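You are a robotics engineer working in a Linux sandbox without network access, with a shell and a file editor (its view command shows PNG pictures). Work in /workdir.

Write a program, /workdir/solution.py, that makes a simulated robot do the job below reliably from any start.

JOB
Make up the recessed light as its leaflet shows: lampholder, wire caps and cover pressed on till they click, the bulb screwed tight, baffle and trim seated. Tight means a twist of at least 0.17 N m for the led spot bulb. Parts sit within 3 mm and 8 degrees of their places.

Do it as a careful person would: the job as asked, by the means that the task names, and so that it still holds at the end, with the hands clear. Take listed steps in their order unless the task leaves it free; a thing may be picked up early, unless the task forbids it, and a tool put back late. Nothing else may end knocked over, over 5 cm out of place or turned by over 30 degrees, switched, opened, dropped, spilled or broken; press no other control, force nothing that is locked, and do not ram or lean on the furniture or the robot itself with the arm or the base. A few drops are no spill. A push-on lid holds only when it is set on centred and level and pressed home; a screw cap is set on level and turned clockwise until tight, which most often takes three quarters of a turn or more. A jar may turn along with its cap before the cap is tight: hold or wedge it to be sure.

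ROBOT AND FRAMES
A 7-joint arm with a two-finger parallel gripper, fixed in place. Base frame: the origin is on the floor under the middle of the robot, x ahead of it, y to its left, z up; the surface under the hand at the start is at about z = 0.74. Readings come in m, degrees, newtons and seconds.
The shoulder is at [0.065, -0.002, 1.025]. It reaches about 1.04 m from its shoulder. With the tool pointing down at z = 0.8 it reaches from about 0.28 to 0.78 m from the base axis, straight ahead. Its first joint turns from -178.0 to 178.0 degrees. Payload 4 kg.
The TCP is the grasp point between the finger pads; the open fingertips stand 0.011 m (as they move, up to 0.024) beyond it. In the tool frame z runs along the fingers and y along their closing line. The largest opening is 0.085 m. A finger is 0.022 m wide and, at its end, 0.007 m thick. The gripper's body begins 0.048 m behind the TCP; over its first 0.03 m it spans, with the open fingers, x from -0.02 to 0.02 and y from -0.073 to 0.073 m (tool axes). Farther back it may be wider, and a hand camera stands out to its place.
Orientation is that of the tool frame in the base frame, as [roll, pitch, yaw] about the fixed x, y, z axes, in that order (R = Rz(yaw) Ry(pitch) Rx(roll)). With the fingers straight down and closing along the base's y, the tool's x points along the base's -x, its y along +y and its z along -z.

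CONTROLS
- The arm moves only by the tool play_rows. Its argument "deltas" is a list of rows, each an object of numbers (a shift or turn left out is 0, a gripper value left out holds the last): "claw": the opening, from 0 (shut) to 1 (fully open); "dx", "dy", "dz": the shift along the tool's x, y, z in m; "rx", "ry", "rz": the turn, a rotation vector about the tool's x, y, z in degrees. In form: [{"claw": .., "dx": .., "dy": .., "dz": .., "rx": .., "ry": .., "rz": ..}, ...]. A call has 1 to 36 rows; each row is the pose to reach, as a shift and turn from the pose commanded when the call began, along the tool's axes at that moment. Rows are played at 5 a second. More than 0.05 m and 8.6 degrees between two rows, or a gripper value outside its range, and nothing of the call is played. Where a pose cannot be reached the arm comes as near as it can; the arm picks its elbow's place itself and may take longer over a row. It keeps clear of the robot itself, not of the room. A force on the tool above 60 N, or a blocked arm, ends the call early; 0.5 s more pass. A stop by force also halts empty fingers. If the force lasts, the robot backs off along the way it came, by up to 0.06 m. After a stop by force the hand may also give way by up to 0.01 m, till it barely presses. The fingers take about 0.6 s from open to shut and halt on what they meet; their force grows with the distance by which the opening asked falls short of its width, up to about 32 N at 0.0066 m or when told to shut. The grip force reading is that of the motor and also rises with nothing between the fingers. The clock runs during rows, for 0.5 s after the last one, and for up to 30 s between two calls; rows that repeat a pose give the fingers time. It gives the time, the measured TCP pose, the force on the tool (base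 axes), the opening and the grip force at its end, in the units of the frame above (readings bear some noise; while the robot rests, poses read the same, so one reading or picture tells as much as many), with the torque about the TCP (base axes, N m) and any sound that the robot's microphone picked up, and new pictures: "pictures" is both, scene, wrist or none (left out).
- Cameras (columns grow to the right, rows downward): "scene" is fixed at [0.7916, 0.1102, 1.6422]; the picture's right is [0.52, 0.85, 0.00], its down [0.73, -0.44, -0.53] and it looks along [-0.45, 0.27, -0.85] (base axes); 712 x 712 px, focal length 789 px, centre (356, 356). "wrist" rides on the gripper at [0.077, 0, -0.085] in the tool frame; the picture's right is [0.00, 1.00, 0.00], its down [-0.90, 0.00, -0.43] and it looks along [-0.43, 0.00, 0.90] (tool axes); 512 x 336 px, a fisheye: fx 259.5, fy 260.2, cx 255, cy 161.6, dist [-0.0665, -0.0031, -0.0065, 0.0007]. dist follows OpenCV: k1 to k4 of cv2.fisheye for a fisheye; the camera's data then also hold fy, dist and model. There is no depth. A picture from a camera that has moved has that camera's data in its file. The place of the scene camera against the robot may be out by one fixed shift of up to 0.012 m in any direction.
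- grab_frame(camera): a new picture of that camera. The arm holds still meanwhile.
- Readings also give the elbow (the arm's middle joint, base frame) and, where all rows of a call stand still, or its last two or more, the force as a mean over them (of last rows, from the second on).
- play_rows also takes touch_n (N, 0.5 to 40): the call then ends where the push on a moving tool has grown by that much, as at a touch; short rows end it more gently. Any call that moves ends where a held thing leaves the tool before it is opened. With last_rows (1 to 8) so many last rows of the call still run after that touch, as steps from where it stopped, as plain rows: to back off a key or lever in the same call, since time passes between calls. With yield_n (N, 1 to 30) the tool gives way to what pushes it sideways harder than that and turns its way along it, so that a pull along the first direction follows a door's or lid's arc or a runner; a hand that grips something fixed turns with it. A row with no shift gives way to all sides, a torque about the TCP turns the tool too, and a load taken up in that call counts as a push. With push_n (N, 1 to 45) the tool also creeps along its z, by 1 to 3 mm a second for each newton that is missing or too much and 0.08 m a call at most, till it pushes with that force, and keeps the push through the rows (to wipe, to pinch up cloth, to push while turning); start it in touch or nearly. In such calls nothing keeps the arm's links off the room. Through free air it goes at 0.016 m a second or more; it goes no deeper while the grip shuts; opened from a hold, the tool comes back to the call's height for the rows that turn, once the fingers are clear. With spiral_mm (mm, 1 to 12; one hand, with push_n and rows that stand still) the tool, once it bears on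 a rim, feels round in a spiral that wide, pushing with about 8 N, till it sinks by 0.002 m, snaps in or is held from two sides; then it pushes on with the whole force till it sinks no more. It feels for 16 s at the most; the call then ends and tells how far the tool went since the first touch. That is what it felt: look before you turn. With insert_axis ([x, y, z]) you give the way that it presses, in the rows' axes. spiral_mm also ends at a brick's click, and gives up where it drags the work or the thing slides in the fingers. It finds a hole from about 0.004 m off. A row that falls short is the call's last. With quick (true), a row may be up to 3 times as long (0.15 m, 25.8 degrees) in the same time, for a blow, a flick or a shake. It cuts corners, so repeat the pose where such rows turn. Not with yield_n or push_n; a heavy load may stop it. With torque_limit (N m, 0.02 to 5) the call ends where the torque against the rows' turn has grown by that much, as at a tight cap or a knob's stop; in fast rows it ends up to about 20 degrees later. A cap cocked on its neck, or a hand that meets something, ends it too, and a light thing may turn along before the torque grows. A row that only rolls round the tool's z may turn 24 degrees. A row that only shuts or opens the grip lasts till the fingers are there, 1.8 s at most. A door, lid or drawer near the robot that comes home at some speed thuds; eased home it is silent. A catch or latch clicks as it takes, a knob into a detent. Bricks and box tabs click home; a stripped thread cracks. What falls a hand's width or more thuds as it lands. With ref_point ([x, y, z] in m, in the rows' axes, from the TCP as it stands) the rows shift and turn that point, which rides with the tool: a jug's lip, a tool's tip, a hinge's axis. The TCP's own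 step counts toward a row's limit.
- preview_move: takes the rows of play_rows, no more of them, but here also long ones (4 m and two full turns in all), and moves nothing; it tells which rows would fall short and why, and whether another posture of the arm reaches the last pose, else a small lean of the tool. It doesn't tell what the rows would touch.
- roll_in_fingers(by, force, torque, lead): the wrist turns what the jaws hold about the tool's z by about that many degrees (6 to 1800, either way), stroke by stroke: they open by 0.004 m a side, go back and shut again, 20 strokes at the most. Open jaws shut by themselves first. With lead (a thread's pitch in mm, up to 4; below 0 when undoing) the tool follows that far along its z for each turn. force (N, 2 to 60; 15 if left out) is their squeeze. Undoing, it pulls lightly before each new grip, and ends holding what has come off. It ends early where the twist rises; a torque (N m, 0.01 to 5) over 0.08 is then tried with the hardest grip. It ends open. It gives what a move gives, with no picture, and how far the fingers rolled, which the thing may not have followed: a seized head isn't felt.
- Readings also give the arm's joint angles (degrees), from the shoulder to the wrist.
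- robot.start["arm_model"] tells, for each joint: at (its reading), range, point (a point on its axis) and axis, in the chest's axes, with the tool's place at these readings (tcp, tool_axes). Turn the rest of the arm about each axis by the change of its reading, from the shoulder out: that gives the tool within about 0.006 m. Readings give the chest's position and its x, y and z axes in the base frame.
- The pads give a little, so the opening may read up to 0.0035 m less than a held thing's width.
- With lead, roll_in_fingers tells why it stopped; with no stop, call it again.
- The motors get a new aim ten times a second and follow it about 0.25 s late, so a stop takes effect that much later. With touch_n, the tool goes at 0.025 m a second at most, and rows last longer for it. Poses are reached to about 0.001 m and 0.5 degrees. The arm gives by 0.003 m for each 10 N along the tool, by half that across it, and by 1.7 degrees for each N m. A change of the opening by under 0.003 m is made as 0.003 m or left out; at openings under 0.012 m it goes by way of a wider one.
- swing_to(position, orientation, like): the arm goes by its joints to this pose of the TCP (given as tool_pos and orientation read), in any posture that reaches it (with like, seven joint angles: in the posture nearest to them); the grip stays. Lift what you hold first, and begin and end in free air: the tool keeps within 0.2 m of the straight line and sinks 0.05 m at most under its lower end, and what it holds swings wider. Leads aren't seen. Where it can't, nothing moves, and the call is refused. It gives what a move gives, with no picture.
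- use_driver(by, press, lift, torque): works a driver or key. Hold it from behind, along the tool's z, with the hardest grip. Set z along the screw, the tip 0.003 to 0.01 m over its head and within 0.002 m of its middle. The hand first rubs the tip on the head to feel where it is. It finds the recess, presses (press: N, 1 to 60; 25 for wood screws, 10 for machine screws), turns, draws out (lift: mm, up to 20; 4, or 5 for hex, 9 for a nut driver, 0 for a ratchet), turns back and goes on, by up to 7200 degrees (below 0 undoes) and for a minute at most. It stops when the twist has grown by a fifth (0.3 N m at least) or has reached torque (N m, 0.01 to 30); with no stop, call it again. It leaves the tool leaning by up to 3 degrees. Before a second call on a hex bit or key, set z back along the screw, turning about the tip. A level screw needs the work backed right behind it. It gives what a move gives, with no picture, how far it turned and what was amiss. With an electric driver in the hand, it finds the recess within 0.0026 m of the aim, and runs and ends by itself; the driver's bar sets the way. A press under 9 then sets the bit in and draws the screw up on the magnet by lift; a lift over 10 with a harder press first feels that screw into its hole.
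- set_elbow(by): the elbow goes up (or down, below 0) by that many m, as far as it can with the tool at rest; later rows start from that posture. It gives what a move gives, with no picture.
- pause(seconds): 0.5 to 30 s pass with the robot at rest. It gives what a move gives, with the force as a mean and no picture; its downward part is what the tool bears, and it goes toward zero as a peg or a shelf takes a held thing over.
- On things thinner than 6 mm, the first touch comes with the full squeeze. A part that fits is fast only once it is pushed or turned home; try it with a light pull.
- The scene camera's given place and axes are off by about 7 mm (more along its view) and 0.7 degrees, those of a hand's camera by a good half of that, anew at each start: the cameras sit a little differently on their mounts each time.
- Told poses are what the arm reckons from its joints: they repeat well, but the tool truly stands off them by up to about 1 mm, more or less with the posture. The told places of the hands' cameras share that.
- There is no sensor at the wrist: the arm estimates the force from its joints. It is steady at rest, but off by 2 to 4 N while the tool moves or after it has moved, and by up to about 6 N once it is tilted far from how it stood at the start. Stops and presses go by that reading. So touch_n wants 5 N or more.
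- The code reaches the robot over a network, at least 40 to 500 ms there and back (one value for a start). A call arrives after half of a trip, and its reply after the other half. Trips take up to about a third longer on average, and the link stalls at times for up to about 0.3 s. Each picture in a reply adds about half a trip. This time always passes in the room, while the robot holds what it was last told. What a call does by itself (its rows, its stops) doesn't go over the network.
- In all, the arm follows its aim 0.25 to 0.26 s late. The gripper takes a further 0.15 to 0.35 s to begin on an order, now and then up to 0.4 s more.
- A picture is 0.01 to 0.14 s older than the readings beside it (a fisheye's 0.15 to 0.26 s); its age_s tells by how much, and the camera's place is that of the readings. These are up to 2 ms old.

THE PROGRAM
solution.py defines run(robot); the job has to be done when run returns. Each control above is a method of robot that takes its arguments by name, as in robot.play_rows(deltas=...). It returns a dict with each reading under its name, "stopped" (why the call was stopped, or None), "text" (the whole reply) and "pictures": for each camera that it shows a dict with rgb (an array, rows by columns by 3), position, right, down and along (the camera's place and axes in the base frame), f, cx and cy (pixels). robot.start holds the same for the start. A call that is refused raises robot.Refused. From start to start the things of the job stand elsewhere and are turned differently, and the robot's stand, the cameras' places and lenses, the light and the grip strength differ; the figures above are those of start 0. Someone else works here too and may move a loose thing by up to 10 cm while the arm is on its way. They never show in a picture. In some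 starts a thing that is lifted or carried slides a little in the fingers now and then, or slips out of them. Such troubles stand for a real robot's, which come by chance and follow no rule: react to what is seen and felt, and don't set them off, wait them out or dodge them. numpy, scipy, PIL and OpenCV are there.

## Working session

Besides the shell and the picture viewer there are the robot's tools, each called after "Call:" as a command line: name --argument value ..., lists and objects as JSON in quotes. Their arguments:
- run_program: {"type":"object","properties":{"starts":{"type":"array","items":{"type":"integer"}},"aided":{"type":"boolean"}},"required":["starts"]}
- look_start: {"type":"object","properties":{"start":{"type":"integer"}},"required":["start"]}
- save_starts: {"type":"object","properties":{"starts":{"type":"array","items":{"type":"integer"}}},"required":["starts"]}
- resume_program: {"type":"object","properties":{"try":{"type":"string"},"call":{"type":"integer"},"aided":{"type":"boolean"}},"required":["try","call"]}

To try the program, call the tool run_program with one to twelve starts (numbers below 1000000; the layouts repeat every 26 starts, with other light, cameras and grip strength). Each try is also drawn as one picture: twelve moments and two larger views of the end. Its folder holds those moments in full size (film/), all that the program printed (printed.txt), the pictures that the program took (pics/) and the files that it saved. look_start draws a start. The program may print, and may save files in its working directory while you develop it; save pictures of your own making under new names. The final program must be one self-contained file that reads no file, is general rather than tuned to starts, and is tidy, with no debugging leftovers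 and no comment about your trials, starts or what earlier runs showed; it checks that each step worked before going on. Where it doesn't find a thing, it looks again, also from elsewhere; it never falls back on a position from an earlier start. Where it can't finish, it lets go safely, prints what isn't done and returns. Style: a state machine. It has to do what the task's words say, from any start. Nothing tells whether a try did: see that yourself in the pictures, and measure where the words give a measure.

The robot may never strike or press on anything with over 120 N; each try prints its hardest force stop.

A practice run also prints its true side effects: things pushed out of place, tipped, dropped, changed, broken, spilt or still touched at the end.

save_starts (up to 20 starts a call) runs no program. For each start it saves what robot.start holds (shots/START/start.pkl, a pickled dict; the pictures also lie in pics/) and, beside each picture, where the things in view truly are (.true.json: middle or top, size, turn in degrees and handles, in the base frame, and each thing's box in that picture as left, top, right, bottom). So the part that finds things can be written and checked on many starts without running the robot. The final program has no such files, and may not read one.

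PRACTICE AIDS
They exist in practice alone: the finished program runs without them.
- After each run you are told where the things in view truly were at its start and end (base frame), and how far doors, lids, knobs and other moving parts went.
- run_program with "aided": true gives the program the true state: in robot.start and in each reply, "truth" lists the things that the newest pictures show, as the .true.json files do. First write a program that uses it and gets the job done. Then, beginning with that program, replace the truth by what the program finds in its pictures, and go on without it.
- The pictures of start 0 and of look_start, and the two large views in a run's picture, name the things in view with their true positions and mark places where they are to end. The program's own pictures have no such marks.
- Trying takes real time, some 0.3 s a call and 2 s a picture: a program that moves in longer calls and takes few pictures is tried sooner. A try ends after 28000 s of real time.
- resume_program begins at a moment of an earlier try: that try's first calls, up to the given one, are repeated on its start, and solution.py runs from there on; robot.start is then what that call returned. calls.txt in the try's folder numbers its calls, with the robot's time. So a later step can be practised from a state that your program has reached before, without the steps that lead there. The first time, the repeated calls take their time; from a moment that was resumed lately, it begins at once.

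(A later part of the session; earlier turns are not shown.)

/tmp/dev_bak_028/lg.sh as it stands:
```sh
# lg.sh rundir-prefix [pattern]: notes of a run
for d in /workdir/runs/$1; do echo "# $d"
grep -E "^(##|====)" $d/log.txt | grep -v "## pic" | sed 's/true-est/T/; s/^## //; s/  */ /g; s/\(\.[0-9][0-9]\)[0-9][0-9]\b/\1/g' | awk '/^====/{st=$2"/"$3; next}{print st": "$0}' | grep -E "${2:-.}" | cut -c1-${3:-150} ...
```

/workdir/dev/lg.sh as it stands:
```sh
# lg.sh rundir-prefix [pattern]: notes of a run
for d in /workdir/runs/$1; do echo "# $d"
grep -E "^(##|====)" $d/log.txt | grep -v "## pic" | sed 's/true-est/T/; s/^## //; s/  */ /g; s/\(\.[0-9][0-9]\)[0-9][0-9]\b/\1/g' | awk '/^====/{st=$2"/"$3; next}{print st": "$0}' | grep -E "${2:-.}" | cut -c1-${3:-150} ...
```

Call:
run_program --starts '[22,25,2,12,21,39,8,10]' --aided true

```text
start 22: the program ran to its end; ended at 336 s after 183 calls; force stops 0; side effects: none; picture: runs/035_start22/film.png
truly, at the start (base frame, m): light baffle middle [0.228, 0.447, 0.758], turned 148.0 degrees; light trim ring middle [0.338, 0.634, 0.749], turned 22.0 degrees; porcelain lampholder middle [0.506, 0.259, 0.759], turned 145.0 degrees; led spot bulb middle [0.434, 0.2, 0.76], turned 7.0 degrees; push-on wire cap middle [0.588, 0.323, 0.747], turned -106.0 degrees; push-on wire cap middle [0.617, 0.23, 0.747], turned 130.0 degrees; push-on wire cap middle [0.63, 0.155, 0.747], turned 59.0 degrees; splice cover middle [0.681, 0.379, 0.745], turned -117.0 degrees
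truly, at the end (base frame, m): light baffle middle [0.228, 0.447, 0.758], turned 148.0 degrees; light trim ring middle [0.338, 0.634, 0.749], turned 22.0 degrees; porcelain lampholder middle [0.41, 0.467, 0.781], turned -173.0 degrees; led spot bulb middle [0.388, 0.47, 0.817], turned 85.0 degrees; push-on wire cap middle [0.588, 0.323, 0.747], turned -106.0 degrees; push-on wire cap middle [0.617, 0.23, 0.747], turned 130.0 degrees; push-on wire cap middle [0.63, 0.155, 0.747], turned 59.0 degrees; splice cover middle [0.681, 0.379, 0.745], turned -117.0 degrees; recessed light leaflet middle [0.701, 0.621, 0.873], turned -44.0 degrees
lampholder/carry t75: FAULT test drop at [0.187 0.076 0.049]
lampholder/examine t86: examined 0.7951 [0.1866 0.0762 0.0173] true-est [-0.3  0.3  1.7] tilt 0/0.6 dyaw 161
bulb/carry t178: FAULT test drop at [ 0.034 -0.036  0.136]
bulb/examine t192: examined 0.6667 [0.0417 0.1391 0.0918] true-est [-150.9  -64.9  -14.8] tilt 98/63.1 dyaw -40
bulb/measure t203: not where it was 0.1309 [0.5404 0.533  0.8318] true-est [-152.4  -63.   -14.8] tilt 98/63.1 dyaw -41
bulb/examine t248: examined 0.5938 [-0.026  -0.0177  0.0923] true-est [  8.2  -2.6 -15.3] tilt 98/145.4 dyaw -41
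bulb/pick t274: FAULT the fingers did not take the bulb
bulb/locate t278: not where it was 0.5104 [0.3817 0.4733 0.8323] true-est [  6.3  -3.3 -15.3] tilt 98/145.4 dyaw -49
bulb/examine t320: examined 0.5833 [-0.0267 -0.018   0.0925] true-est [  8.8  -2.9 -15.5] tilt 98/146.6 dyaw -39
bulb/measure t336: not where it was 0.4948 [0.3813 0.4732 0.8325] true-est [  6.7  -3.2 -15.5] tilt 98/146.6 dyaw -47
bulb/search t336: FAULT the bulb was not found
Not done: bulb, wire cap, wire cap, wire cap, cover, baffle, trim - the bulb was not found

start 25: the program ran to its end; ended at 1105 s after 518 calls; force stops 0; side effects: none; picture: runs/035_start25/film.png
truly, at the start (base frame, m): light baffle middle [0.163, 0.469, 0.758], turned -61.0 degrees; light trim ring middle [0.312, 0.622, 0.749], turned -126.0 degrees; porcelain lampholder middle [0.334, 0.244, 0.759], turned 165.0 degrees; led spot bulb middle [0.284, 0.362, 0.763], turned -41.0 degrees; push-on wire cap middle [0.343, 0.317, 0.747], turned -74.0 degrees; push-on wire cap middle [0.594, 0.416, 0.747], turned 1.0 degrees; push-on wire cap middle [0.462, 0.261, 0.747], turned 136.0 degrees; splice cover middle [0.609, 0.247, 0.745], turned -24.0 degrees
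truly, at the end (base frame, m): light baffle middle [0.163, 0.469, 0.758], turned -61.0 degrees; light trim ring middle [0.312, 0.622, 0.749], turned -126.0 degrees; porcelain lampholder middle [0.375, 0.431, 0.781], turned -150.0 degrees; led spot bulb middle [0.375, 0.431, 0.812], turned -66.0 degrees; push-on wire cap middle [0.214, -0.003, 0.053], turned -16.0 degrees; push-on wire cap middle [0.482, 0.371, 0.79], turned -110.0 degrees; push-on wire cap middle [0.435, 0.324, 0.79], turned -65.0 degrees; splice cover middle [0.609, 0.247, 0.745], turned -24.0 degrees; recessed light leaflet middle [0.617, 0.611, 0.873], turned -48.0 degrees
lampholder/carry t73: FAULT test drop at [ 0.059 -0.066  0.12 ]
lampholder/examine t83: examined 0.9635 [ 0.1016 -0.21    0.0171] true-est [0.5 2.4 1.9] tilt 0/2.9 dyaw -118
bulb/carry t164: FAULT test drop at [-0.007 -0.111  0.114]
bulb/examine t175: examined 0.7708 [-0.0003 -0.1682  0.0286] true-est [-10.3   3.7   4.4] tilt 180/151.9 dyaw 115
bulb/pick t193: FAULT the fingers met something beside the bulb
bulb/locate t198: not where it was 0.6771 [0.2557 0.3133 0.7686] true-est [-9.7  3.7  4.4] tilt 180/151.9 dyaw 118
bulb/pick t257: moved? 0.0000
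bulb/locate t260: not where it was 0.9500 [0.3642 0.2524 0.7595] true-est [-117.2   -5.4    0.5] tilt 74/74.7 dyaw 134
bulb/insert t314: spiral 6.2634
cap/carry t530: FAULT test drop at [ 0.112 -0.084  0.084]
cap/examine t552: examined 1.0000 [ 0.1828 -0.059   0.0072] true-est [-0.9  0.5 -0.2] tilt 90/91.4 dyaw 0
cap/plan t558: FAULT there is no way to take the wire cap
cap/locate t564: not where it was 0.9792 [0.462  0.2607 0.7472] true-est [ 0.   0.3 -0.2] tilt 90/91.4 dyaw 0
cap/carry t860: FAULT test drop at [0.181 0.008 0.082]
cap/examine t872: examined 0.9861 [0.1813 0.0089 0.0088] true-est [-0.9 -0.5  0.2] tilt 0/2.7 dyaw -14
cap/examine t979: examined 0.9167 [ 0.1186 -0.033   0.0498] true-est [-0.9 -0.4  0.2] tilt 0/179.2 dyaw 14
cap/plan t984: FAULT there is no way to take the wire cap
cap/locate t988: not where it was 0.9688 [0.4355 0.3257 0.7915] true-est [-0.5 -1.7 -1.5] tilt 0/8.2 dyaw -166
cap/examine t1037: examined 0.8819 [ 0.1185 -0.0332  0.0506] true-est [-0.8 -0.3 -0.6] tilt 0/2.7 dyaw -65
cap/plan t1042: FAULT there is no way to take the wire cap
cap/locate t1047: not where it was 0.8438 [0.4355 0.3251 0.7906] true-est [-0.5 -1.1 -0.6] tilt 0/2.7 dyaw -65
cap/examine t1095: examined 0.9697 [0.1245 0.0361 0.0533] true-est [-7.1  2.1 -3.3] tilt 0/60.3 dyaw 85
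cap/measure t1103: not where it was 0.4831 [0.4813 0.3719 0.798 ] true-est [ 0.7 -0.9 -8. ] tilt 0/152.9 dyaw -94
cap/measure t1103: FAULT the wire cap was not found
Not done: wire cap, cover, baffle, trim - the wire cap was not found

start 2: the program ran to its end; ended at 1581 s after 741 calls; force stops 0; side effects: none; picture: runs/035_start2/film.png
truly, at the start (base frame, m): light baffle middle [0.149, 0.545, 0.758], turned 163.0 degrees; light trim ring middle [0.272, 0.752, 0.749], turned 129.0 degrees; porcelain lampholder middle [0.253, 0.456, 0.759], turned -54.0 degrees; led spot bulb middle [0.612, 0.337, 0.76], turned 72.0 degrees; push-on wire cap middle [0.31, 0.417, 0.747], turned -164.0 degrees; push-on wire cap middle [0.417, 0.21, 0.747], turned -22.0 degrees; push-on wire cap middle [0.543, 0.416, 0.747], turned 139.0 degrees; splice cover middle [0.456, 0.367, 0.745], turned 163.0 degrees
truly, at the end (base frame, m): light baffle middle [0.34, 0.537, 0.826], turned 126.0 degrees; light trim ring middle [0.34, 0.538, 0.846], turned 161.0 degrees; porcelain lampholder middle [0.34, 0.537, 0.781], turned 41.0 degrees; led spot bulb middle [0.34, 0.537, 0.812], turned -178.0 degrees; splice cover middle [0.423, 0.454, 0.799], turned -45.0 degrees; recessed light leaflet middle [0.592, 0.737, 0.873], turned -47.0 degrees
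lampholder/carry t67: FAULT test drop at [ 0.055 -0.086  0.12 ]
lampholder/examine t80: examined 0.9205 [ 0.1462 -0.2297  0.019 ] true-est [-0.5  3.5 -0. ] tilt 92/93.2 dyaw 90
bulb/carry t246: FAULT test drop at [0.068 0.078 0.115]
bulb/examine t260: examined 0.8438 [0.2222 0.0457 0.0481] true-est [-11.   19.6 -28.1] tilt 74/177.4 dyaw -135
bulb/measure t276: not where it was 0.4271 [0.528  0.4138 0.7881] true-est [-10.   18.2 -28.1] tilt 74/177.4 dyaw -135
cap/carry t504: FAULT the wire cap slipped out of the fingers
cap/examine t517: examined 0.9931 [ 0.1266 -0.1264  0.0065] true-est [-0.7 -0.3  0.5] tilt 90/96.0 dyaw -89
cap/carry t598: FAULT test drop at [ 0.181 -0.054  0.08 ]
cap/examine t611: examined 1.0000 [ 0.2884 -0.1787  0.0055] true-est [-0.1  3.   1.5] tilt 90/86.6 dyaw -2
cap/pick t653: FAULT the fingers did not take the wire cap
cap/locate t660: not where it was 0.7708 [0.4177 0.21   0.7491] true-est [ 0.3  2.  -2.1] tilt 90/88.6 dyaw -92
cap/plan t754: FAULT there is no way to take the wire cap
cover/carry t1111: FAULT test drop at [0.119 0.    0.099]
cover/locate t1141: not where it was 0.8125 [0.5058 0.3937 0.7455] no truth
cover/carry t1198: FAULT the cover slipped out of the fingers
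cover/examine t1208: examined 0.9219 [0.3073 0.0263 0.004 ] true-est [ 0.6 -0.5  1. ] tilt 180/178.3 dyaw 90
cover/carry t1257: FAULT the cover slipped out of the fingers
cover/examine t1267: examined 0.9028 [0.2482 0.0462 0.0057] true-est [ 0.3  0.6 -0.7] tilt 0/1.1 dyaw -90
cover/carry t1286: FAULT the cover slipped out of the fingers
cover/examine t1296: examined 0.9271 [0.2086 0.0831 0.0053] true-est [ 0.2  0.5 -0.3] tilt 0/1.2 dyaw -90
cover/insert t1322: spiral 4.2151
baffle/carry t1386: FAULT test drop at [-0.025 -0.025  0.135]
baffle/examine t1397: examined 0.9931 [-0.0561 -0.1735  0.0182] true-est [ 0.7  0.8 -0.2] tilt 0/0.0 dyaw 157
trim/carry t1509: FAULT test drop at [ 0.    -0.     0.129]
trim/examine t1536: examined 0.6710 [ 0.0005 -0.0005  0.1057] true-est [0.4 1.5 0.3] tilt 0/0.9 dyaw 161
The light is made up.

start 12: the program ran to its end; ended at 1435 s after 735 calls; force stops 0; side effects: none; picture: runs/035_start12/film.png
truly, at the start (base frame, m): light baffle middle [0.176, 0.56, 0.758], turned 68.0 degrees; light trim ring middle [0.309, 0.705, 0.749], turned 46.0 degrees; porcelain lampholder middle [0.526, 0.071, 0.759], turned -79.0 degrees; led spot bulb middle [0.371, 0.358, 0.76], turned 129.0 degrees; push-on wire cap middle [0.563, 0.444, 0.747], turned 109.0 degrees; push-on wire cap middle [0.396, 0.281, 0.747], turned 33.0 degrees; push-on wire cap middle [0.679, 0.18, 0.747], turned 78.0 degrees; splice cover middle [0.747, 0.39, 0.745], turned 9.0 degrees
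truly, at the end (base frame, m): light baffle middle [0.41, 0.466, 0.826], turned 66.0 degrees; light trim ring middle [0.469, 0.524, 0.807], turned 76.0 degrees; splice cover middle [0.494, 0.383, 0.799], turned -45.0 degrees
lampholder/carry t66: FAULT test drop at [0.012 0.013 0.12 ]
lampholder/examine t83: examined 0.7778 [0.012  0.0121 0.0472] true-est [ 0.1 -0.2  0.8] tilt 0/1.2 dyaw -82
bulb/carry t184: FAULT test drop at [0.001 0.001 0.128]
bulb/examine t207: examined 0.9681 [-0.0002  0.      0.0833] true-est [-0.7 -0.3 -1.3] tilt 0/0.1 dyaw -127
cap/carry t465: FAULT test drop at [ 0.179 -0.009  0.08 ]
cap/examine t476: examined 1.0000 [ 0.1797 -0.0088  0.0087] true-est [-0.8 -0.   0.3] tilt 0/2.3 dyaw -33
cap/pick t711: FAULT the fingers did not take the wire cap
cap/locate t716: not where it was 0.9583 [0.6795 0.1807 0.747 ] true-est [-56.5 -14.7   0. ] tilt 90/90.0 dyaw 33
cover/carry t894: FAULT test drop at [0.208 0.053 0.079]
cover/examine t903: examined 0.8264 [0.2034 0.0474 0.0144] true-est [-0.3 -1.1  0.6] tilt 19/19.9 dyaw -90
cover/carry t920: FAULT the cover slipped out of the fingers
cover/examine t929: examined 0.9062 [0.2028 0.0323 0.0052] true-est [-0.3 -0.8 -0.2] tilt 0/2.0 dyaw -90
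baffle/carry t1021: FAULT test drop at [-0.102  0.06   0.12 ]
baffle/examine t1042: examined 0.8353 [-0.1457 -0.0067  0.0174] true-est [0.1 0.8 0.6] tilt 0/0.3 dyaw 81
trim/carry t1137: FAULT test drop at [-0.025  0.025  0.125]
trim/search t1433: FAULT the trim was not found
Not done: trim - the trim was not found

start 21: the program ran to its end; ended at 1487 s after 713 calls; force stops 0; side effects: none; picture: runs/035_start21/film.png
truly, at the start (base frame, m): light baffle middle [0.063, 0.689, 0.758], turned 133.0 degrees; light trim ring middle [0.244, 0.795, 0.749], turned -51.0 degrees; porcelain lampholder middle [0.442, 0.407, 0.759], turned -99.0 degrees; led spot bulb middle [0.557, 0.374, 0.76], turned -41.0 degrees; push-on wire cap middle [0.537, 0.488, 0.747], turned 0.0 degrees; push-on wire cap middle [0.377, 0.368, 0.747], turned -18.0 degrees; push-on wire cap middle [0.532, 0.315, 0.747], turned -27.0 degrees; splice cover middle [0.665, 0.507, 0.745], turned 84.0 degrees
truly, at the end (base frame, m): light baffle middle [0.34, 0.608, 0.826], turned 84.0 degrees; light trim ring middle [0.289, 0.674, 0.807], turned 5.0 degrees; porcelain lampholder middle [0.34, 0.608, 0.781], turned -33.0 degrees; led spot bulb middle [0.34, 0.608, 0.812], turned 129.0 degrees; splice cover middle [0.423, 0.525, 0.799], turned 135.0 degrees; recessed light leaflet middle [0.479, 0.86, 0.873], turned -41.0 degrees
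lampholder/carry t65: FAULT test drop at [ 0.117 -0.118  0.037]
lampholder/examine t80: examined 0.9826 [ 0.1165 -0.1164  0.0185] true-est [-0.6  0.9  0.5] tilt 0/1.0 dyaw -78
bulb/carry t173: FAULT test drop at [0.013 0.012 0.126]
bulb/examine t249: examined 0.6250 [0.0335 0.0182 0.1252] true-est [ -3.2   5.  -36.2] tilt 29/156.8 dyaw 152
bulb/carry t271: FAULT the bulb slipped out of the fingers
bulb/examine t287: examined 0.9385 [0.0217 0.1567 0.0194] true-est [0.1 0.8 0.6] tilt 74/73.6 dyaw -54
bulb/insert t330: spiral 4.4963
cap/carry t613: FAULT test drop at [ 0.205 -0.016  0.05 ]
cap/examine t625: examined 1.0000 [ 0.1957 -0.1454  0.0063] true-est [1.  2.3 0.7] tilt 90/90.5 dyaw 1
cap/pick t651: FAULT the fingers did not take the wire cap
cap/locate t657: not where it was 0.8264 [0.377  0.3668 0.7463] true-est [ 4.  -4.8  0.7] tilt 90/90.5 dyaw -112
cap/carry t818: FAULT test drop at [0.211 0.056 0.025]
cap/examine t828: examined 1.0000 [0.2112 0.0554 0.0092] true-est [-1.1  1.4 -0.2] tilt 0/0.4 dyaw -101
cover/carry t1019: FAULT test drop at [0.264 0.076 0.019]
cover/examine t1030: examined 0.9310 [0.2937 0.1216 0.0046] true-est [-1.1  1.1  0.4] tilt 0/1.6 dyaw 90
baffle/carry t1114: FAULT test drop at [-0.048 -0.026  0.134]
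baffle/examine t1126: examined 0.8275 [-0.1285 -0.0555  0.027 ] true-est [-0.5  1.4  1. ] tilt 15/15.9 dyaw 111
trim/carry t1236: FAULT test drop at [-0.034  0.012  0.125]
trim/examine t1475: examined 0.5469 [ 0.0127 -0.0164  0.1036] true-est [-49.   87.7 -36.6] tilt 64/25.4 dyaw 55
trim/measure t1485: not where it was 0.2556 [0.3362 0.5911 0.8436] true-est [-47.2  82.9 -36.6] tilt 64/25.4 dyaw 55
trim/search t1485: FAULT the trim was not found
Not done: trim - the trim was not found

start 39: the program ran to its end; ended at 1276 s after 647 calls; force stops 0; side effects: none; picture: runs/035_start39/film.png
truly, at the start (base frame, m): light baffle middle [0.072, 0.656, 0.758], turned -165.0 degrees; light trim ring middle [0.235, 0.804, 0.749], turned -162.0 degrees; porcelain lampholder middle [0.213, 0.589, 0.759], turned 153.0 degrees; led spot bulb middle [0.237, 0.469, 0.76], turned 14.0 degrees; push-on wire cap middle [0.43, 0.252, 0.747], turned -159.0 degrees; push-on wire cap middle [0.521, 0.47, 0.747], turned 29.0 degrees; push-on wire cap middle [0.331, 0.483, 0.747], turned 18.0 degrees; splice cover middle [0.458, 0.379, 0.745], turned -76.0 degrees
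truly, at the end (base frame, m): light baffle middle [0.339, 0.608, 0.826], turned 160.0 degrees; light trim ring middle [0.339, 0.607, 0.846], turned -107.0 degrees; led spot bulb middle [0.34, 0.608, 0.812], turned -26.0 degrees; splice cover middle [0.423, 0.525, 0.799], turned -45.0 degrees; recessed light leaflet middle [0.646, 0.749, 0.873], turned -47.0 degrees
lampholder/carry t64: FAULT test drop at [-0.106 -0.021  0.1  ]
lampholder/examine t81: examined 0.9097 [-0.1048 -0.0207  0.0189] true-est [-0.9  1.3  0.1] tilt 0/0.6 dyaw 136
bulb/carry t155: FAULT test drop at [0.001 0.    0.128]
bulb/examine t175: examined 0.6996 [-0.0011  0.0025  0.0837] true-est [-0.6 -1.7 -1.7] tilt 0/7.3 dyaw 16
bulb/pick t186: moved? 0.3854
bulb/locate t191: not where it was 0.9167 [0.3408 0.6095 0.8237] true-est [-0.8 -1.5 -1.7] tilt 0/7.3 dyaw 16
bulb/examine t234: examined 0.9062 [-0.0014  0.0006  0.0814] true-est [ 1.  -0.6  0.6] tilt 0/2.2 dyaw 16
cap/carry t395: FAULT the wire cap slipped out of the fingers
cap/examine t406: examined 1.0000 [-0.1013 -0.1407  0.0094] true-est [ 1.5 -0.3 -0.4] tilt 180/74.1 dyaw -111
cap/pick t468: moved? 0.8542
cap/carry t872: FAULT test drop at [ 0.193 -0.052  0.03 ]
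cap/examine t883: examined 1.0000 [ 0.1916 -0.0517  0.0087] true-est [-0.4 -0.   0.3] tilt 0/2.5 dyaw -40
cover/carry t946: FAULT test drop at [ 0.133 -0.009  0.082]
cover/examine t955: examined 0.6919 [ 0.2149 -0.0185  0.0027] no truth
cover/insert t1033: spiral 6.0031
baffle/carry t1079: FAULT test drop at [-0.122 -0.063  0.1  ]
baffle/examine t1091: examined 0.9457 [-0.1678 -0.0986  0.018 ] true-est [0.8 1.8 0. ] tilt 0/0.6 dyaw 173
trim/carry t1192: FAULT test drop at [-0.123  0.001  0.124]
trim/examine t1202: examined 0.6951 [-0.1755  0.0169  0.0065] true-est [0.4 0.8 2.5] tilt 0/1.3 dyaw -108
The light is made up.

start 8: the program ran to its end; ended at 1354 s after 737 calls; force stops 0; side effects: none; picture: runs/035_start8/film.png
truly, at the start (base frame, m): light baffle middle [0.079, 0.568, 0.758], turned -114.0 degrees; light trim ring middle [0.215, 0.732, 0.749], turned -59.0 degrees; porcelain lampholder middle [0.543, 0.211, 0.759], turned 155.0 degrees; led spot bulb middle [0.287, 0.383, 0.76], turned -72.0 degrees; push-on wire cap middle [0.527, 0.447, 0.747], turned -155.0 degrees; push-on wire cap middle [0.351, 0.265, 0.747], turned -160.0 degrees; push-on wire cap middle [0.409, 0.258, 0.747], turned 174.0 degrees; splice cover middle [0.488, 0.337, 0.745], turned -2.0 degrees
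truly, at the end (base frame, m): light baffle middle [0.339, 0.537, 0.826], turned -151.0 degrees; led spot bulb middle [0.339, 0.537, 0.812], turned -84.0 degrees; splice cover middle [0.423, 0.454, 0.799], turned -45.0 degrees
lampholder/carry t58: FAULT test drop at [0.158 0.12  0.03 ]
lampholder/examine t68: examined 0.9931 [0.1566 0.1196 0.0205] true-est [ 0.4 -0.2 -1.5] tilt 0/179.2 dyaw 8
bulb/carry t145: FAULT test drop at [-0.101 -0.15   0.048]
bulb/examine t168: examined 0.6338 [-0.1411 -0.048   0.1283] true-est [  51.2 -176.9 -108.3] tilt 74/95.3 dyaw 63
bulb/measure t179: not where it was 0.2571 [0.2052 0.603  0.8683] true-est [  51.8 -176.  -108.3] tilt 74/95.3 dyaw 66
bulb/carry t223: FAULT the arm found no way to a pose
cap/locate t588: not where it was 1.0000 [0.3512 0.2643 0.747 ] true-est [57.8 -6.3  0. ] tilt 90/90.0 dyaw 153
cap/carry t612: FAULT the arm found no way to a pose
cover/carry t863: FAULT test drop at [0.119 0.001 0.098]
cover/examine t884: examined 0.6424 [ 0.1167 -0.0083  0.0636] true-est [ 1.2 -0.2 -0.6] tilt 5/4.8 dyaw -90
cover/insert t909: spiral 3.7018
baffle/carry t954: FAULT test drop at [ 0.    -0.     0.133]
baffle/examine t971: examined 0.5129 [-0.0053  0.0005  0.0913] true-est [ 1.1 -0.8 -0.3] tilt 5/5.2 dyaw -103
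trim/carry t1077: FAULT test drop at [-0.061  0.06   0.124]
trim/search t1353: FAULT the trim was not found
Not done: trim - the trim was not found

start 10: the program ran to its end; ended at 1007 s after 476 calls; force stops 0; side effects: none; picture: runs/035_start10/film.png
truly, at the start (base frame, m): light baffle middle [0.265, 0.516, 0.758], turned -14.0 degrees; light trim ring middle [0.315, 0.726, 0.749], turned -134.0 degrees; porcelain lampholder middle [0.419, 0.331, 0.759], turned -101.0 degrees; led spot bulb middle [0.529, 0.288, 0.76], turned 84.0 degrees; push-on wire cap middle [0.563, 0.117, 0.747], turned -155.0 degrees; push-on wire cap middle [0.374, 0.415, 0.747], turned 75.0 degrees; push-on wire cap middle [0.578, 0.236, 0.747], turned 149.0 degrees; splice cover middle [0.629, 0.348, 0.745], turned 15.0 degrees
truly, at the end (base frame, m): light baffle middle [0.265, 0.516, 0.758], turned -14.0 degrees; light trim ring middle [0.315, 0.726, 0.749], turned -134.0 degrees; porcelain lampholder middle [0.446, 0.502, 0.781], turned -47.0 degrees; led spot bulb middle [0.446, 0.502, 0.812], turned 73.0 degrees; push-on wire cap middle [0.552, 0.442, 0.79], turned 12.0 degrees; push-on wire cap middle [0.518, 0.384, 0.771], turned 23.0 degrees; push-on wire cap middle [0.506, 0.395, 0.79], turned 21.0 degrees; splice cover middle [0.629, 0.348, 0.745], turned 15.0 degrees; recessed light leaflet middle [0.641, 0.741, 0.873], turned -44.0 degrees
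lampholder/carry t56: FAULT test drop at [ 0.024 -0.025  0.12 ]
lampholder/examine t77: examined 0.9792 [ 0.0045 -0.0034  0.0485] true-est [ 0.5 -0.6 -1.5] tilt 27/152.9 dyaw 4
bulb/carry t208: FAULT test drop at [0.177 0.087 0.079]
bulb/insert t278: spiral 4.4811
cap/pick t447: FAULT the fingers did not take the wire cap
cap/locate t452: not where it was 1.0000 [0.3733 0.4146 0.747 ] true-est [-81.3  13.4   0. ] tilt 90/90.0 dyaw 106
cap/carry t544: FAULT test drop at [ 0.136 -0.031  0.084]
cap/examine t566: examined 0.9195 [ 0.2828 -0.0945  0.0081] true-est [-0.3  0.4 -1.1] tilt 90/95.4 dyaw -177
cap/plan t584: FAULT there is no way to take the wire cap
cap/locate t589: not where it was 1.0000 [0.5786 0.2354 0.7481] true-est [-0.6  0.6 -1.1] tilt 90/84.6 dyaw 1
cap/examine t880: examined 0.9688 [ 0.1269 -0.0327  0.0488] true-est [-5.5  5.5  1.2] tilt 0/40.9 dyaw -123
cap/measure t890: not where it was 0.4444 [0.5114 0.3891 0.7888] true-est [-5.4  5.9  1.2] tilt 0/40.9 dyaw -127
cap/examine t934: examined 0.9062 [ 0.1246 -0.033   0.0504] true-est [-3.6  4.1 -0.4] tilt 0/42.9 dyaw -124
cap/plan t941: FAULT there is no way to take the wire cap
cap/locate t948: not where it was 0.7917 [0.5066 0.3927 0.7937] true-est [-0.6  2.3 -3.7] tilt 0/32.3 dyaw -84
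cap/examine t992: examined 0.8268 [0.1185 0.0329 0.0529] true-est [ 0.1  0.2 -2.9] tilt 0/104.2 dyaw 32
cap/plan t998: FAULT there is no way to take the wire cap
cap/locate t1004: not where it was 0.6042 [0.5515 0.4422 0.7929] true-est [ 0.5 -0.2 -2.9] tilt 0/104.2 dyaw 33
cap/locate t1004: FAULT the wire cap was not found
Not done: wire cap, cover, baffle, trim - the wire cap was not found
```

```bash
cd /workdir && sed -i 's/^DROPS = .*/DROPS = ""/' dev/dbg.py; sh dev/lg.sh "035_start25" "^cap" 170 | sed -n 22,200p | grep -v "grip q\|pre q" | head -75
```

```text
cap/plan: !! FAULT there is no way to take the wire cap
cap/locate: !! not where it was 0.97 [0.462 0.26 0.74] T [ 0. 0.3 -0.2] tilt 90/91.4 dyaw 0
cap/measure: located [0.46 0.25 0.747 ] 1.00 T [0.1 0.1 0. ] tilt 90/90.0 dyaw 0
cap/measure: measured 1.00 1.00 sense [0.074, 0.236] T [0.1 0.2 0. ] tilt 90/90.0 dyaw 1
cap/measure: measured 1.00 1.00 sense [0.077, 0.237, 0.157] T [-0. 0.3 0. ] tilt 90/90.0 dyaw 0
cap/plan: move False 195.22 25.00 tool [0.46 0.25 0.76] [-0.18 0.18 -0.96] w 0.01 0.00 0.00 to [0.49 0.23 0.747 ] [ 0.17 -0.98 0. ]
cap/carry: way 18 0.02
cap/set_down: landed -0.00
cap/measure: located [0.49 0.22 0.747 ] 1.00 T [0.2 0.9 0. ] tilt 90/90.0 dyaw -90
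cap/measure: measured 0.82 1.00 sense [-0.035, -0.243] T [-0.1 0.9 1.8] tilt 90/92.0 dyaw -91
cap/measure: measured 0.79 0.88 sense [-0.038, -0.24, -0.04] T [-0.2 0.8 1.8] tilt 90/92.0 dyaw -91
cap/plan: move False 108.55 0.16 tool [0.49 0.21 0.76] [-0.13 0.66 -0.73] w 0.01 0.00 0.00 to [0.49 0.22 0.74 ] [0. 0. 1.]
cap/carry: way 27 0.02
cap/set_down: landed 0.24
cap/measure: located [0.49 0.22 0.74 ] 1.00 T [-0.9 -0.6 -0.5] tilt 0/0.0 dyaw -110
cap/measure: measured 1.00 1.00 sense [0.08, 0.196] T [-0.9 -0.4 -0.5] tilt 0/0.0 dyaw -110
cap/plan: move True 45.42 0.00 tool [0.49 0.22 0.76] [ 0. 0. -1.] w 0.01 0.00 0.00 to [0.43 0.32 0.78] [0. 0. 1.]
cap/carry: way 8 0.07
cap/insert: landed 1.00
cap/insert: pushed -0.39
cap/press: proud -0.40 1
cap/measure: located [0.58 0.41 0.747 ] 1.00 T [-0.2 0.3 0. ] tilt 90/90.0 dyaw -0
cap/measure: measured 1.00 1.00 sense [0.047, 0.077] T [-0.3 0.3 0. ] tilt 90/90.0 dyaw -0
cap/measure: measured 1.00 1.00 sense [0.047, 0.077, 0.18] T [-0.3 0.3 0. ] tilt 90/90.0 dyaw -0
cap/plan: move False 220.08 25.00 tool [0.58 0.41 0.76] [ 0.25 0.00 -0.96] w 0.01 0.00 0.00 to [0.49 0.24 0.747 ] [ 0.766 -0.64 0. ]
cap/carry: way 12 0.02
cap/set_down: landed -0.10
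cap/measure: located [0.50 0.23 0.747 ] 1.00 T [ 0.4 -0.4 0. ] tilt 90/90.0 dyaw 90
cap/measure: measured 0.92 0.98 sense [-0.076, -0.235] T [ 0.6 -0.4 0. ] tilt 90/90.0 dyaw 90
cap/measure: measured 0.95 0.99 sense [-0.078, -0.235, -0.277] T [ 0.5 -0.5 0. ] tilt 90/90.0 dyaw 90
cap/plan: move False 105.74 0.00 tool [0.51 0.23 0.76] [-0.54 0.45 -0.70] w 0.01 0.00 0.00 to [0.50 0.24 0.74 ] [0. 0. 1.]
cap/carry: way 29 0.01
cap/set_down: landed -0.47
cap/measure: located [0.50 0.24 0.74 ] 0.95 T [-0.6 -0.9 -0.5] tilt 0/0.0 dyaw -29
cap/measure: measured 0.97 0.98 sense [0.08, 0.08] T [-0.6 -0.7 -0.5] tilt 0/0.0 dyaw -29
cap/plan: move True 45.42 0.00 tool [0.50 0.24 0.76] [ 0. 0. -1.] w 0.01 0.00 0.00 to [0.48 0.371 0.78] [0. 0. 1.]
cap/carry: way 9 0.07
cap/carry: !! FAULT test drop at [0.181 0.008 0.082]
cap/examine: !! examined 0.98 [0.18 0.00 0.00] T [-0.9 -0.5 0.2] tilt 0/2.7 dyaw -14
cap/measure: located [0.51 0.30 0.73] 0.98 T [-0.9 -0.5 0.2] tilt 0/2.7 dyaw -14
cap/measure: route [0, 3, 1]
cap/measure: measured 1.00 1.00 sense [0.08, 0.08] T [-0.8 -0.8 0.2] tilt 0/2.7 dyaw -14
cap/plan: move True 50.62 1.57 tool [0.50 0.31 0.76] [ 0.035 -0.03 -0.99] w 0.01 0.00 0.00 to [0.48 0.371 0.78] [0. 0. 1.]
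cap/carry: way 16 0.07
cap/insert: landed 0.73
cap/insert: pushed -0.96
cap/press: proud 0.90 0
cap/press: pressed 20 0
cap/press: pressed 32 1
cap/examine: !! examined 0.91 [ 0.11 -0.033 0.04] T [-0.9 -0.4 0.2] tilt 0/179.2 dyaw 14
cap/measure: located [0.43 0.32 0.79] 0.91 T [-0.9 -0.4 0.2] tilt 0/179.2 dyaw 14
cap/measure: measured 0.80 0.96 sense [-0.245, -0.08] T [-0.5 -1.7 -1.5] tilt 0/171.8 dyaw 14
cap/plan: !! FAULT there is no way to take the wire cap
cap/locate: !! not where it was 0.96 [0.43 0.32 0.79] T [-0.5 -1.7 -1.5] tilt 0/8.2 dyaw -166
cap/examine: !! examined 0.88 [ 0.11 -0.03 0.05] T [-0.8 -0.3 -0.6] tilt 0/2.7 dyaw -65
cap/measure: located [0.43 0.32 0.78] 0.88 T [-0.8 -0.3 -0.6] tilt 0/2.7 dyaw -65
cap/measure: measured 0.84 0.95 sense [0.08, 0.08] T [-0.5 -1.1 -0.6] tilt 0/2.7 dyaw -65
cap/plan: !! FAULT there is no way to take the wire cap
cap/locate: !! not where it was 0.84 [0.43 0.32 0.79] T [-0.5 -1.1 -0.6] tilt 0/2.7 dyaw -65
cap/examine: !! examined 0.96 [0.12 0.03 0.05] T [-7.1 2.1 -3.3] tilt 0/60.3 dyaw 85
cap/measure: located [0.49 0.36 0.78] 0.96 T [-7.1 2.1 -3.3] tilt 0/60.3 dyaw 85
cap/measure: measured 0.56 0.77 sense [0.08, 0.08] T [ 0.1 0.2 -8. ] tilt 0/27.1 dyaw 101
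cap/measure: measured 0.48 0.59 sense [0.08, 0.08, -0.196] T [ 0.7 -0.9 -8. ] tilt 0/27.1 dyaw 86
cap/measure: !! not where it was 0.48 [0.48 0.37 0.798 ] T [ 0.7 -0.9 -8. ] tilt 0/152.9 dyaw -94
cap/measure: !! FAULT the wire cap was not found
```

```bash
cd /workdir && grep -n -B12 -A6 "found no way" runs/035_start8/log.txt | cut -c1-230 | grep -v "## pic"
```

```text
180-t: 213.1 | p: [0.28 0.4234 0.7764] | o: [151.2 1.9 -168.4] | force: [1.4 -0.2 1.3] | torque: [-0.11 0.2 0.1] | width: 0.0663 | q: [24.3 46.5 -34.8 121.3 113.9 2.2 32.6]
181-t: 214.8 | p: [0.2799 0.4234 0.7766] | o: [151.2 1.9 -168.4] | force: [1.3 -0.2 1.5] | torque: [-0.09 0.17 0.08] | width: 0.0499 | q: [24.3 46.4 -34.8 121.3 113.9 2.1 32.6]
183-## grip q 0.6029 moved [ 1.2113  0.4584 -2.5857] 10.0031 true-est [-2.3  0.7 -1. ] tilt 75/74.1 dyaw 141
184-==== bulb carry
185-## way None 0
186-t: 218.0 | p: [0.2803 0.4229 0.9915] | o: [151.2 1.9 -168.4] | force: [1.1 -0.2 -2.0] | torque: [0.2 0.21 0.02] | width: 0.0499 | q: [52.3 13.9 4.5 108.9 145.5 -43.1 -13.3]
187-## route [0, 4, 1]
188-## refused [  39.3292   15.2724    0.      121.4937 -118.7878   57.8658  -25.5507]
189-## refused [ 45.8146  14.5862   2.25   115.1968  13.3561   7.3829 -19.4253]
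190-t: 222.8 | p: [0.4136 0.5006 1.0853] | o: [127.9 -31.2 134.1] | force: [1.9 1.2 -0.5] | torque: [-0.15 0.22 0.1] | width: 0.0499 | q: [47.4 14.3 1.3 111.7 81.4 -17.2 -18.0]
191-## refused [ 45.8146  14.5862   2.25   115.1968  13.3561   7.3829 -19.4253]
192:## !! FAULT the arm found no way to a pose
193-==== bulb recover
194-t: 223.8 | p: [0.4132 0.5006 1.0942] | o: [127.9 -31.2 134.1] | force: [2.1 0.0 -1.8] | torque: [0.08 0.19 0.27] | width: 0.0499 | q: [47.1 13.5 0.9 110.7 87.0 -16.9 -23.8]
196-## grip q 0.5882 moved [ 0.5516 -0.6448 -2.4561] 0.9749 true-est [-0.6  3.4  0.9] tilt 111/110.7 dyaw -12
197-## swung q 0.7500 0.0045 11.3486
198-## swung q 0.7353 0.0042 11.0875
--
447-t: 605.4 | p: [0.3929 0.2601 0.811] | o: [179.9 44.8 172.9] | force: [2.5 1.6 0.1] | torque: [-0.1 0.42 -0.23] | width: 0.0296 | q: [109.1 58.3 61.9 134.3 48.3 -7.0 53.9]
448-t: 608.0 | p: [0.3931 0.2606 0.7661] | o: [179.9 44.8 172.9] | force: [1.7 0.9 -0.5] | torque: [-0.06 0.27 -0.1] | width: 0.0296 | q: [108.4 67.6 59.6 133.8 39.8 -13.0 55.5]
449-t: 609.3 | p: [0.393 0.2602 0.766] | o: [179.6 45.3 172.7] | force: [1.8 1.3 -0.8] | torque: [-0.11 0.19 -0.11] | width: 0.014 | q: [108.9 68.3 60.0 134.0 39.2 -13.5 55.3]
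451-## grip q 0.6667 moved [ 0.     -0.2412 -0.4579] 0.0000 true-est [-0.2 -0.3 -0.1] tilt 90/90.3 dyaw -84
452-==== cap carry
453-## way None 0
454-t: 611.5 | p: [0.3931 0.2604 0.9017] | o: [179.6 45.3 172.7] | force: [1.4 0.8 -1.8] | torque: [-0.2 0.08 -0.19] | width: 0.014 | q: [110.8 36.4 60.6 131.8 49.3 13.4 64.6]
455-## route [0, 3, 1]
456-## refused [110.8  21.4  60.6 131.8  49.3  13.4  64.6]
457-## refused [110.8  28.9  60.6 131.8  49.3  13.4  64.6]
458-## refused [110.8   32.65  60.6  131.8   49.3   13.4   64.6 ]
459:## !! FAULT the arm found no way to a pose
460-==== cap recover
461-t: 613.8 | p: [0.3928 0.2612 0.9113] | o: [-180.0 44.9 172.9] | force: [2.5 1.2 -2.4] | torque: [-0.22 0.17 -0.15] | width: 0.014 | q: [99.3 27.5 41.7 130.5 65.9 26.4 49.4]
463-## grip q 0.7500 moved [ 0.     -0.0573  0.1079] 0.0000 true-est [ 0.2 -0.2 -0.3] tilt 90/89.9 dyaw -123
464-==== cap carry
465-## way 19 0.1453
```

```bash
cd /workdir && awk '/==== cover locate/{f=1} /==== baffle/{f=0} f' runs/035_start2/log.txt | grep -v "## pic" | sed 's/| torque: [^|]*//; s/| q: [^|]*//' | cut -c1-190 | awk '/==== cover (pick|carry|set_down|recover)/{p=1} /==== cover (locate|measure|examine|search)/{p=0} p||/## move|!!/' | head -120
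```

```text
## move True 19.0709 0.0000 tool [0.483  0.3269 0.7618] [ 0.  0. -1.] w 0.0600 0.0080 0.0050 to [0.4234 0.4535 0.7935] [0. 0. 1.]
==== cover pick
t: 1098.0 | p: [0.4819 0.3268 0.8064] | o: [-179.8 0.2 74.4] | force: [-0.6 -1.4 1.5] | width: 0.0852 
## pre q 0.7917 [-0.7381 -0.3061  0.    ] true-est [ 0.7  0.4 -0.5] tilt 0/0.0 dyaw 90
t: 1099.7 | p: [0.4818 0.3268 0.8063] | o: [-179.8 0.2 74.3] | force: [-0.7 -1.4 1.4] | width: 0.076 
t: 1102.5 | p: [0.4838 0.3268 0.7617] | o: [179.8 0.1 74.3] | force: [-0.6 -1.3 1.1] | width: 0.076 
t: 1104.7 | p: [0.4838 0.3269 0.7619] | o: [179.8 0.1 74.3] | force: [-0.7 -1.2 1.1] | width: 0.06 
## grip q 0.7407 moved [-0.     -0.3995 -1.4615] 0.0000 true-est [0.2 0.3 0.5] tilt 0/0.2 dyaw 90
==== cover carry
## way 9 0.0926
t: 1108.6 | p: [0.4236 0.4534 0.8547] | o: [-179.7 -0.2 45.0] | force: [-1.7 -0.2 -0.6] | width: 0.06 
t: 1109.9 | p: [0.4237 0.4534 0.8551] | o: [-179.7 -0.2 45.0] | force: [-1.6 -0.3 0.1] | width: 0.0724 
t: 1111.2 | p: [0.4237 0.4534 0.855] | o: [-179.7 -0.2 45.0] | force: [-1.7 -0.3 0.1] | width: 0.0852 
## !! FAULT test drop at [0.119 0.    0.099]
==== cover recover
t: 1112.6 | p: [0.4236 0.4538 0.8992] | o: [-179.7 -0.2 45.0] | force: [-0.6 -1.1 0.5] | width: 0.0852 
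## !! not where it was 0.8125 [0.5058 0.3937 0.7455] no truth
## move False 187.2883 50.0241 tool [0.5093 0.3975 0.7619] [-0.1817 -0.1831 -0.9661] w 0.0600 0.0025 0.0050 to [0.5623 0.3569 0.751 ] [ 0. -0. -1.]
==== cover pick
t: 1158.2 | p: [0.5097 0.3974 0.8062] | o: [179.4 14.9 43.5] | force: [-0.7 -0.2 1.6] | width: 0.0852 
## pre q 0.7031 [-0.5554 -0.3652  0.    ] no truth
t: 1159.9 | p: [0.5097 0.3975 0.8066] | o: [179.4 14.9 43.5] | force: [-0.7 -0.2 1.7] | width: 0.0652 
t: 1162.6 | p: [0.5085 0.3973 0.762] | o: [179.4 14.9 43.6] | force: [-1.2 -0.4 1.9] | width: 0.0652 
t: 1164.6 | p: [0.509 0.3974 0.7624] | o: [179.7 15.3 43.6] | force: [-1.6 -0.5 2.9] | width: 0.06 
## grip q 0.9434 moved [ 0.     -0.2652 -2.6806] 0.0000 true-est [-0.3  0.2  2.5] tilt 180/179.6 dyaw 89
==== cover carry
## way 9 0.0215
t: 1168.1 | p: [0.5617 0.362 0.7762] | o: [179.8 14.9 99.9] | force: [-0.7 -0.9 0.5] | width: 0.06 
## grip q 0.7037 moved [-0.      0.1139  4.8303] 0.0000 true-est [-0.6 -0.   1.8] tilt 180/179.8 dyaw 90
## slid 4.8 mm 0.0 deg true-est [-0.8 -0.1  6.6] tilt 180/179.8 dyaw 90
## way 2 0.0120
t: 1170.0 | p: [0.5613 0.3617 0.7806] | o: [179.8 14.9 99.9] | force: [-1.0 -0.7 0.2] | width: 0.06 
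## grip q 0.6000 moved [-0.      0.221   0.3152] 0.0000 true-est [-0.4  0.2  7.2] tilt 180/179.8 dyaw 90
## swung q 0.7925 0.0118 1.1258
## swung q 0.7925 0.0118 1.1258
==== cover set_down
t: 1171.8 | p: [0.5613 0.3615 0.7813] | o: [-179.6 14.8 100.0] | force: [-0.6 -0.8 -1.2] | width: 0.06 
t: 1175.0 | p: [0.5604 0.3621 0.7652] | o: [179.9 15.3 99.9] | force: [-0.3 -2.0 1.8] | width: 0.06 
## landed -4.0589
t: 1176.3 | p: [0.5604 0.3622 0.7655] | o: [179.8 15.3 99.9] | force: [-0.2 -1.8 2.5] | width: 0.0704 
t: 1178.3 | p: [0.5613 0.3623 0.8104] | o: [179.8 15.3 99.9] | force: [-0.1 -1.3 0.1] | width: 0.0704 
## move False 75.6222 0.0000 tool [0.5684 0.3109 0.7611] [-0.1467  0.8535 -0.5   ] w 0.0600 0.0080 0.0050 to [0.5583 0.3603 0.7952] [ 0.7286 -0.6113  0.309 ]
==== cover pick
t: 1187.8 | p: [0.5687 0.3108 0.8051] | o: [179.7 -60.3 100.2] | force: [-1.3 -1.4 -0.8] | width: 0.0852 
## pre q 0.8438 [ 0.4107 -0.4783  0.    ] no truth
t: 1189.6 | p: [0.5684 0.3108 0.8059] | o: [179.6 -60.3 100.2] | force: [-0.8 -1.6 -1.2] | width: 0.0764 
t: 1192.3 | p: [0.5678 0.3108 0.7611] | o: [179.8 -59.8 100.1] | force: [0.4 -1.5 0.5] | width: 0.0764 
t: 1194.3 | p: [0.5678 0.3107 0.7614] | o: [179.8 -59.8 99.7] | force: [-0.8 -0.7 0.2] | width: 0.06 
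## grip q 0.9592 moved [-0.     -0.1252  1.4262] 0.0000 true-est [ 0.1 -0.8  0.7] tilt 180/179.8 dyaw 89
==== cover carry
## way 20 0.0219
t: 1197.5 | p: [0.563 0.337 0.8551] | o: [169.5 -8.7 120.0] | force: [0.0 -2.2 0.2] | width: 0.0532 | stopped in row 11: the held thing left the tool
## !! FAULT the cover slipped out of the fingers
==== cover recover
t: 1199.5 | p: [0.5628 0.3372 0.9747] | o: [169.6 -8.8 120.0] | force: [-0.1 -1.9 -0.3] | width: 0.0532 
## !! examined 0.9219 [0.3073 0.0263 0.004 ] true-est [ 0.6 -0.5  1. ] tilt 180/178.3 dyaw 90
## move False 74.8452 0.7092 tool [0.5833 0.2913 0.7593] [-0.151   0.8564 -0.4937] w 0.0600 0.0080 0.0050 to [0.5703 0.3508 0.7952] [ 0.4755 -0.8236  0.309 ]
==== cover pick
t: 1216.8 | p: [0.5836 0.2914 0.804] | o: [-176.6 -60.5 96.2] | force: [-0.2 -3.2 -1.7] | width: 0.0852 
## pre q 0.8750 [-0.0602  0.7199  0.    ] true-est [ 0.7 -1.1  1. ] tilt 180/178.3 dyaw 90
t: 1218.3 | p: [0.5833 0.2915 0.8036] | o: [-176.5 -60.5 96.1] | force: [-0.1 -3.2 -1.8] | width: 0.0764 
t: 1221.1 | p: [0.583 0.2916 0.7594] | o: [-176.5 -60.5 96.1] | force: [0.1 -1.2 -1.8] | width: 0.0764 
t: 1223.0 | p: [0.5833 0.2914 0.7596] | o: [-176.6 -60.5 96.2] | force: [-0.2 -1.2 0.9] | width: 0.06 
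## grip q 0.7500 moved [-0.     -0.1013  0.6529] 0.0000 true-est [ 0.7 -0.4  1.9] tilt 180/178.2 dyaw 90
==== cover carry
## way 18 0.0222
t: 1228.3 | p: [0.5574 0.3719 0.8487] | o: [180.0 48.1 120.1] | force: [-0.3 -2.2 -0.7] | width: 0.06 
## grip q 0.8333 moved [-0.      0.4875  0.4977] 0.0000 true-est [-0.4  1.   0.5] tilt 71/71.9 dyaw 92
==== cover set_down
t: 1229.8 | p: [0.5582 0.3724 0.8487] | o: [180.0 48.1 120.1] | force: [-0.5 -2.8 -0.1] | width: 0.06 
t: 1233.0 | p: [0.5577 0.3729 0.8369] | o: [179.9 48.2 120.0] | force: [-0.2 -1.4 5.0] | width: 0.06 
## landed -0.1707
t: 1234.8 | p: [0.5576 0.3729 0.8367] | o: [-180.0 48.2 120.1] | force: [0.1 -2.3 0.5] | width: 0.0704 
t: 1236.7 | p: [0.5576 0.3723 0.8788] | o: [179.7 47.8 119.8] | force: [0.7 -1.6 0.2] | width: 0.0704 
## move True 21.8805 0.0000 tool [0.5474 0.3867 0.7618] [ 0.  0. -1.] w 0.0600 0.0080 0.0050 to [0.4234 0.4535 0.7935] [0. 0. 1.]
==== cover pick
t: 1247.4 | p: [0.5478 0.3865 0.8073] | o: [179.8 0.1 121.4] | force: [-0.5 -1.5 0.3] | width: 0.0852 
## pre q 0.6458 [ 0.7579 -0.3216  0.    ] true-est [-0.1  0.7 -0.5] tilt 0/0.0 dyaw -90
t: 1249.1 | p: [0.5479 0.3863 0.8076] | o: [179.7 0.1 121.4] | force: [-0.6 -1.4 0.3] | width: 0.0764 
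t: 1252.1 | p: [0.5467 0.3868 0.7614] | o: [-179.8 -0.2 121.9] | force: [-0.4 -0.6 0.6] | width: 0.0764 
t: 1254.2 | p: [0.5475 0.3866 0.7614] | o: [-179.8 -0.2 121.9] | force: [0.0 -1.1 1.4] | width: 0.06 
## grip q 0.7037 moved [ 0.     -0.5209 -2.0941] 0.0000 true-est [-0.4  0.3  0.5] tilt 0/0.3 dyaw -90
==== cover carry
## way 15 0.0931
t: 1256.6 | p: [0.5434 0.4415 0.7936] | o: [-179.7 -0.2 103.0] | force: [-0.7 -1.7 0.2] | width: 0.0496 | stopped in row 5: the held thing left the tool
## !! FAULT the cover slipped out of the fingers
==== cover recover
t: 1258.5 | p: [0.5438 0.4413 0.8975] | o: [-179.8 -0.3 103.0] | force: [-0.8 -1.2 0.8] | width: 0.0536 
## !! examined 0.9028 [0.2482 0.0462 0.0057] true-est [ 0.3  0.6 -0.7] tilt 0/1.1 dyaw -90
## move True 22.2279 0.4272 tool [0.548  0.3945 0.7618] [-0.0182 -0.0027 -0.9998] w 0.0600 0.0080 0.0050 to [0.4234 0.4535 0.7935] [0. 0. 1.]
==== cover pick
t: 1276.6 | p: [0.5476 0.3947 0.8067] | o: [-178.7 -0.5 120.4] | force: [-0.4 -1.7 0.4] | width: 0.0852 
## pre q 0.5625 [ 1.1091 -0.6862  0.    ] true-est [-0.8  1.2 -0.7] tilt 0/1.1 dyaw -91
t: 1278.4 | p: [0.5478 0.3945 0.807] | o: [-178.8 -0.5 120.4] | force: [-0.4 -1.6 0.5] | width: 0.0764 
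t: 1281.3 | p: [0.5483 0.3945 0.7613] | o: [-179.1 -0.3 120.4] | force: [-0.5 -2.1 0.6] | width: 0.0764 
t: 1283.4 | p: [0.5483 0.3946 0.7616] | o: [-179.1 -0.3 120.4] | force: [-0.6 -2.3 0.9] | width: 0.06 
## grip q 0.6707 moved [ 0.     -0.3001 -1.1989] 0.0000 true-est [-0.   0.4  0.3] tilt 0/0.9 dyaw -90
==== cover carry
## way 15 0.0931
t: 1286.1 | p: [0.5385 0.4713 0.8264] | o: [-179.3 -0.1 93.5] | force: [-1.0 -1.1 1.3] | width: 0.0536 | stopped in row 7: the held thing left the tool
## !! FAULT the cover slipped out of the fingers
==== cover recover
t: 1287.7 | p: [0.5381 0.4716 0.8969] | o: [-179.3 -0.1 93.6] | force: [-0.5 -1.3 -0.3] | width: 0.0536 
## !! examined 0.9271 [0.2086 0.0831 0.0053] true-est [ 0.2  0.5 -0.3] tilt 0/1.2 dyaw -90
## move True 25.4966 4.5314 tool [0.5467 0.4451 0.7633] [-0.0453  0.171  -0.9842] w 0.0600 0.0080 0.0050 to [0.4234 0.4535 0.7935] [0. 0. 1.]
==== cover pick
t: 1303.5 | p: [0.5456 0.4451 0.8073] | o: [-178.8 -10.3 98.0] | force: [-0.5 -1.3 0.8] | width: 0.0852 
## pre q 0.7083 [ 0.0433 -0.7364  0.    ] true-est [ 0.2  1.1 -0.3] tilt 0/1.2 dyaw -90
t: 1305.2 | p: [0.5458 0.4448 0.8076] | o: [-178.8 -10.4 98.0] | force: [-0.4 -1.3 0.8] | width: 0.0764 
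t: 1307.9 | p: [0.5465 0.4454 0.7629] | o: [-178.7 -10.0 97.6] | force: [-1.1 -0.7 -0.2] | width: 0.0764 
t: 1310.1 | p: [0.5462 0.4454 0.7641] | o: [-178.8 -10.1 97.6] | force: [-0.8 -1.3 1.6] | width: 0.06 
## grip q 0.7671 moved [ 0.     -0.2333 -1.8241] 0.0000 true-est [-0.4  0.5  0.7] tilt 0/1.2 dyaw -90
==== cover carry
## way 13 0.0914
t: 1314.3 | p: [0.4213 0.4511 0.8395] | o: [179.9 -9.9 45.2] | force: [-1.1 -1.4 -0.1] | width: 0.06 
## grip q 0.6622 moved [-0.     -0.1427 -0.1434] 0.0000 true-est [ 0.4 -0.3  0.3] tilt 1/0.1 dyaw -90
## swung q 0.8649 0.0012 1.3594
## swung q 0.8649 0.0012 1.3594
==== cover insert
t: 1316.3 | p: [0.421 0.4514 0.8295] | o: [179.9 -9.9 44.7] | force: [-2.1 -1.7 0.1] | width: 0.06 
```

```bash
cd /workdir && python3 - <<'E'
import cv2,numpy as np
ims=[]
for s in (22,12,21,8,10,25):
    im=cv2.imread(f'runs/035_start{s}/film.png'); ims.append(im[600:1000,120:520])
cv2.imwrite('/tmp/m.png',np.vstack([np.hstack(ims[:3]),np.hstack(ims[3:])]))
E
ls runs/035_start22/film | head -20; ls runs/035_start22/*examine*
```

```text
00_0s.png
01_23s.png
02_49s.png
03_73s.png
04_92s.png
05_123s.png
06_146s.png
07_176s.png
08_206s.png
09_248s.png
10_296s.png
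11_336s.png
runs/035_start22/v013_lampholder_examine.pkl
runs/035_start22/v014_lampholder_examine.pkl
runs/035_start22/v015_lampholder_examine.pkl
runs/035_start22/v024_bulb_examine.pkl
runs/035_start22/v025_bulb_examine.pkl
runs/035_start22/v026_bulb_examine.pkl
runs/035_start22/v040_bulb_examine.pkl
runs/035_start22/v041_bulb_examine.pkl
runs/035_start22/v042_bulb_examine.pkl
runs/035_start22/v058_bulb_examine.pkl
runs/035_start22/v059_bulb_examine.pkl
runs/035_start22/v060_bulb_examine.pkl
```

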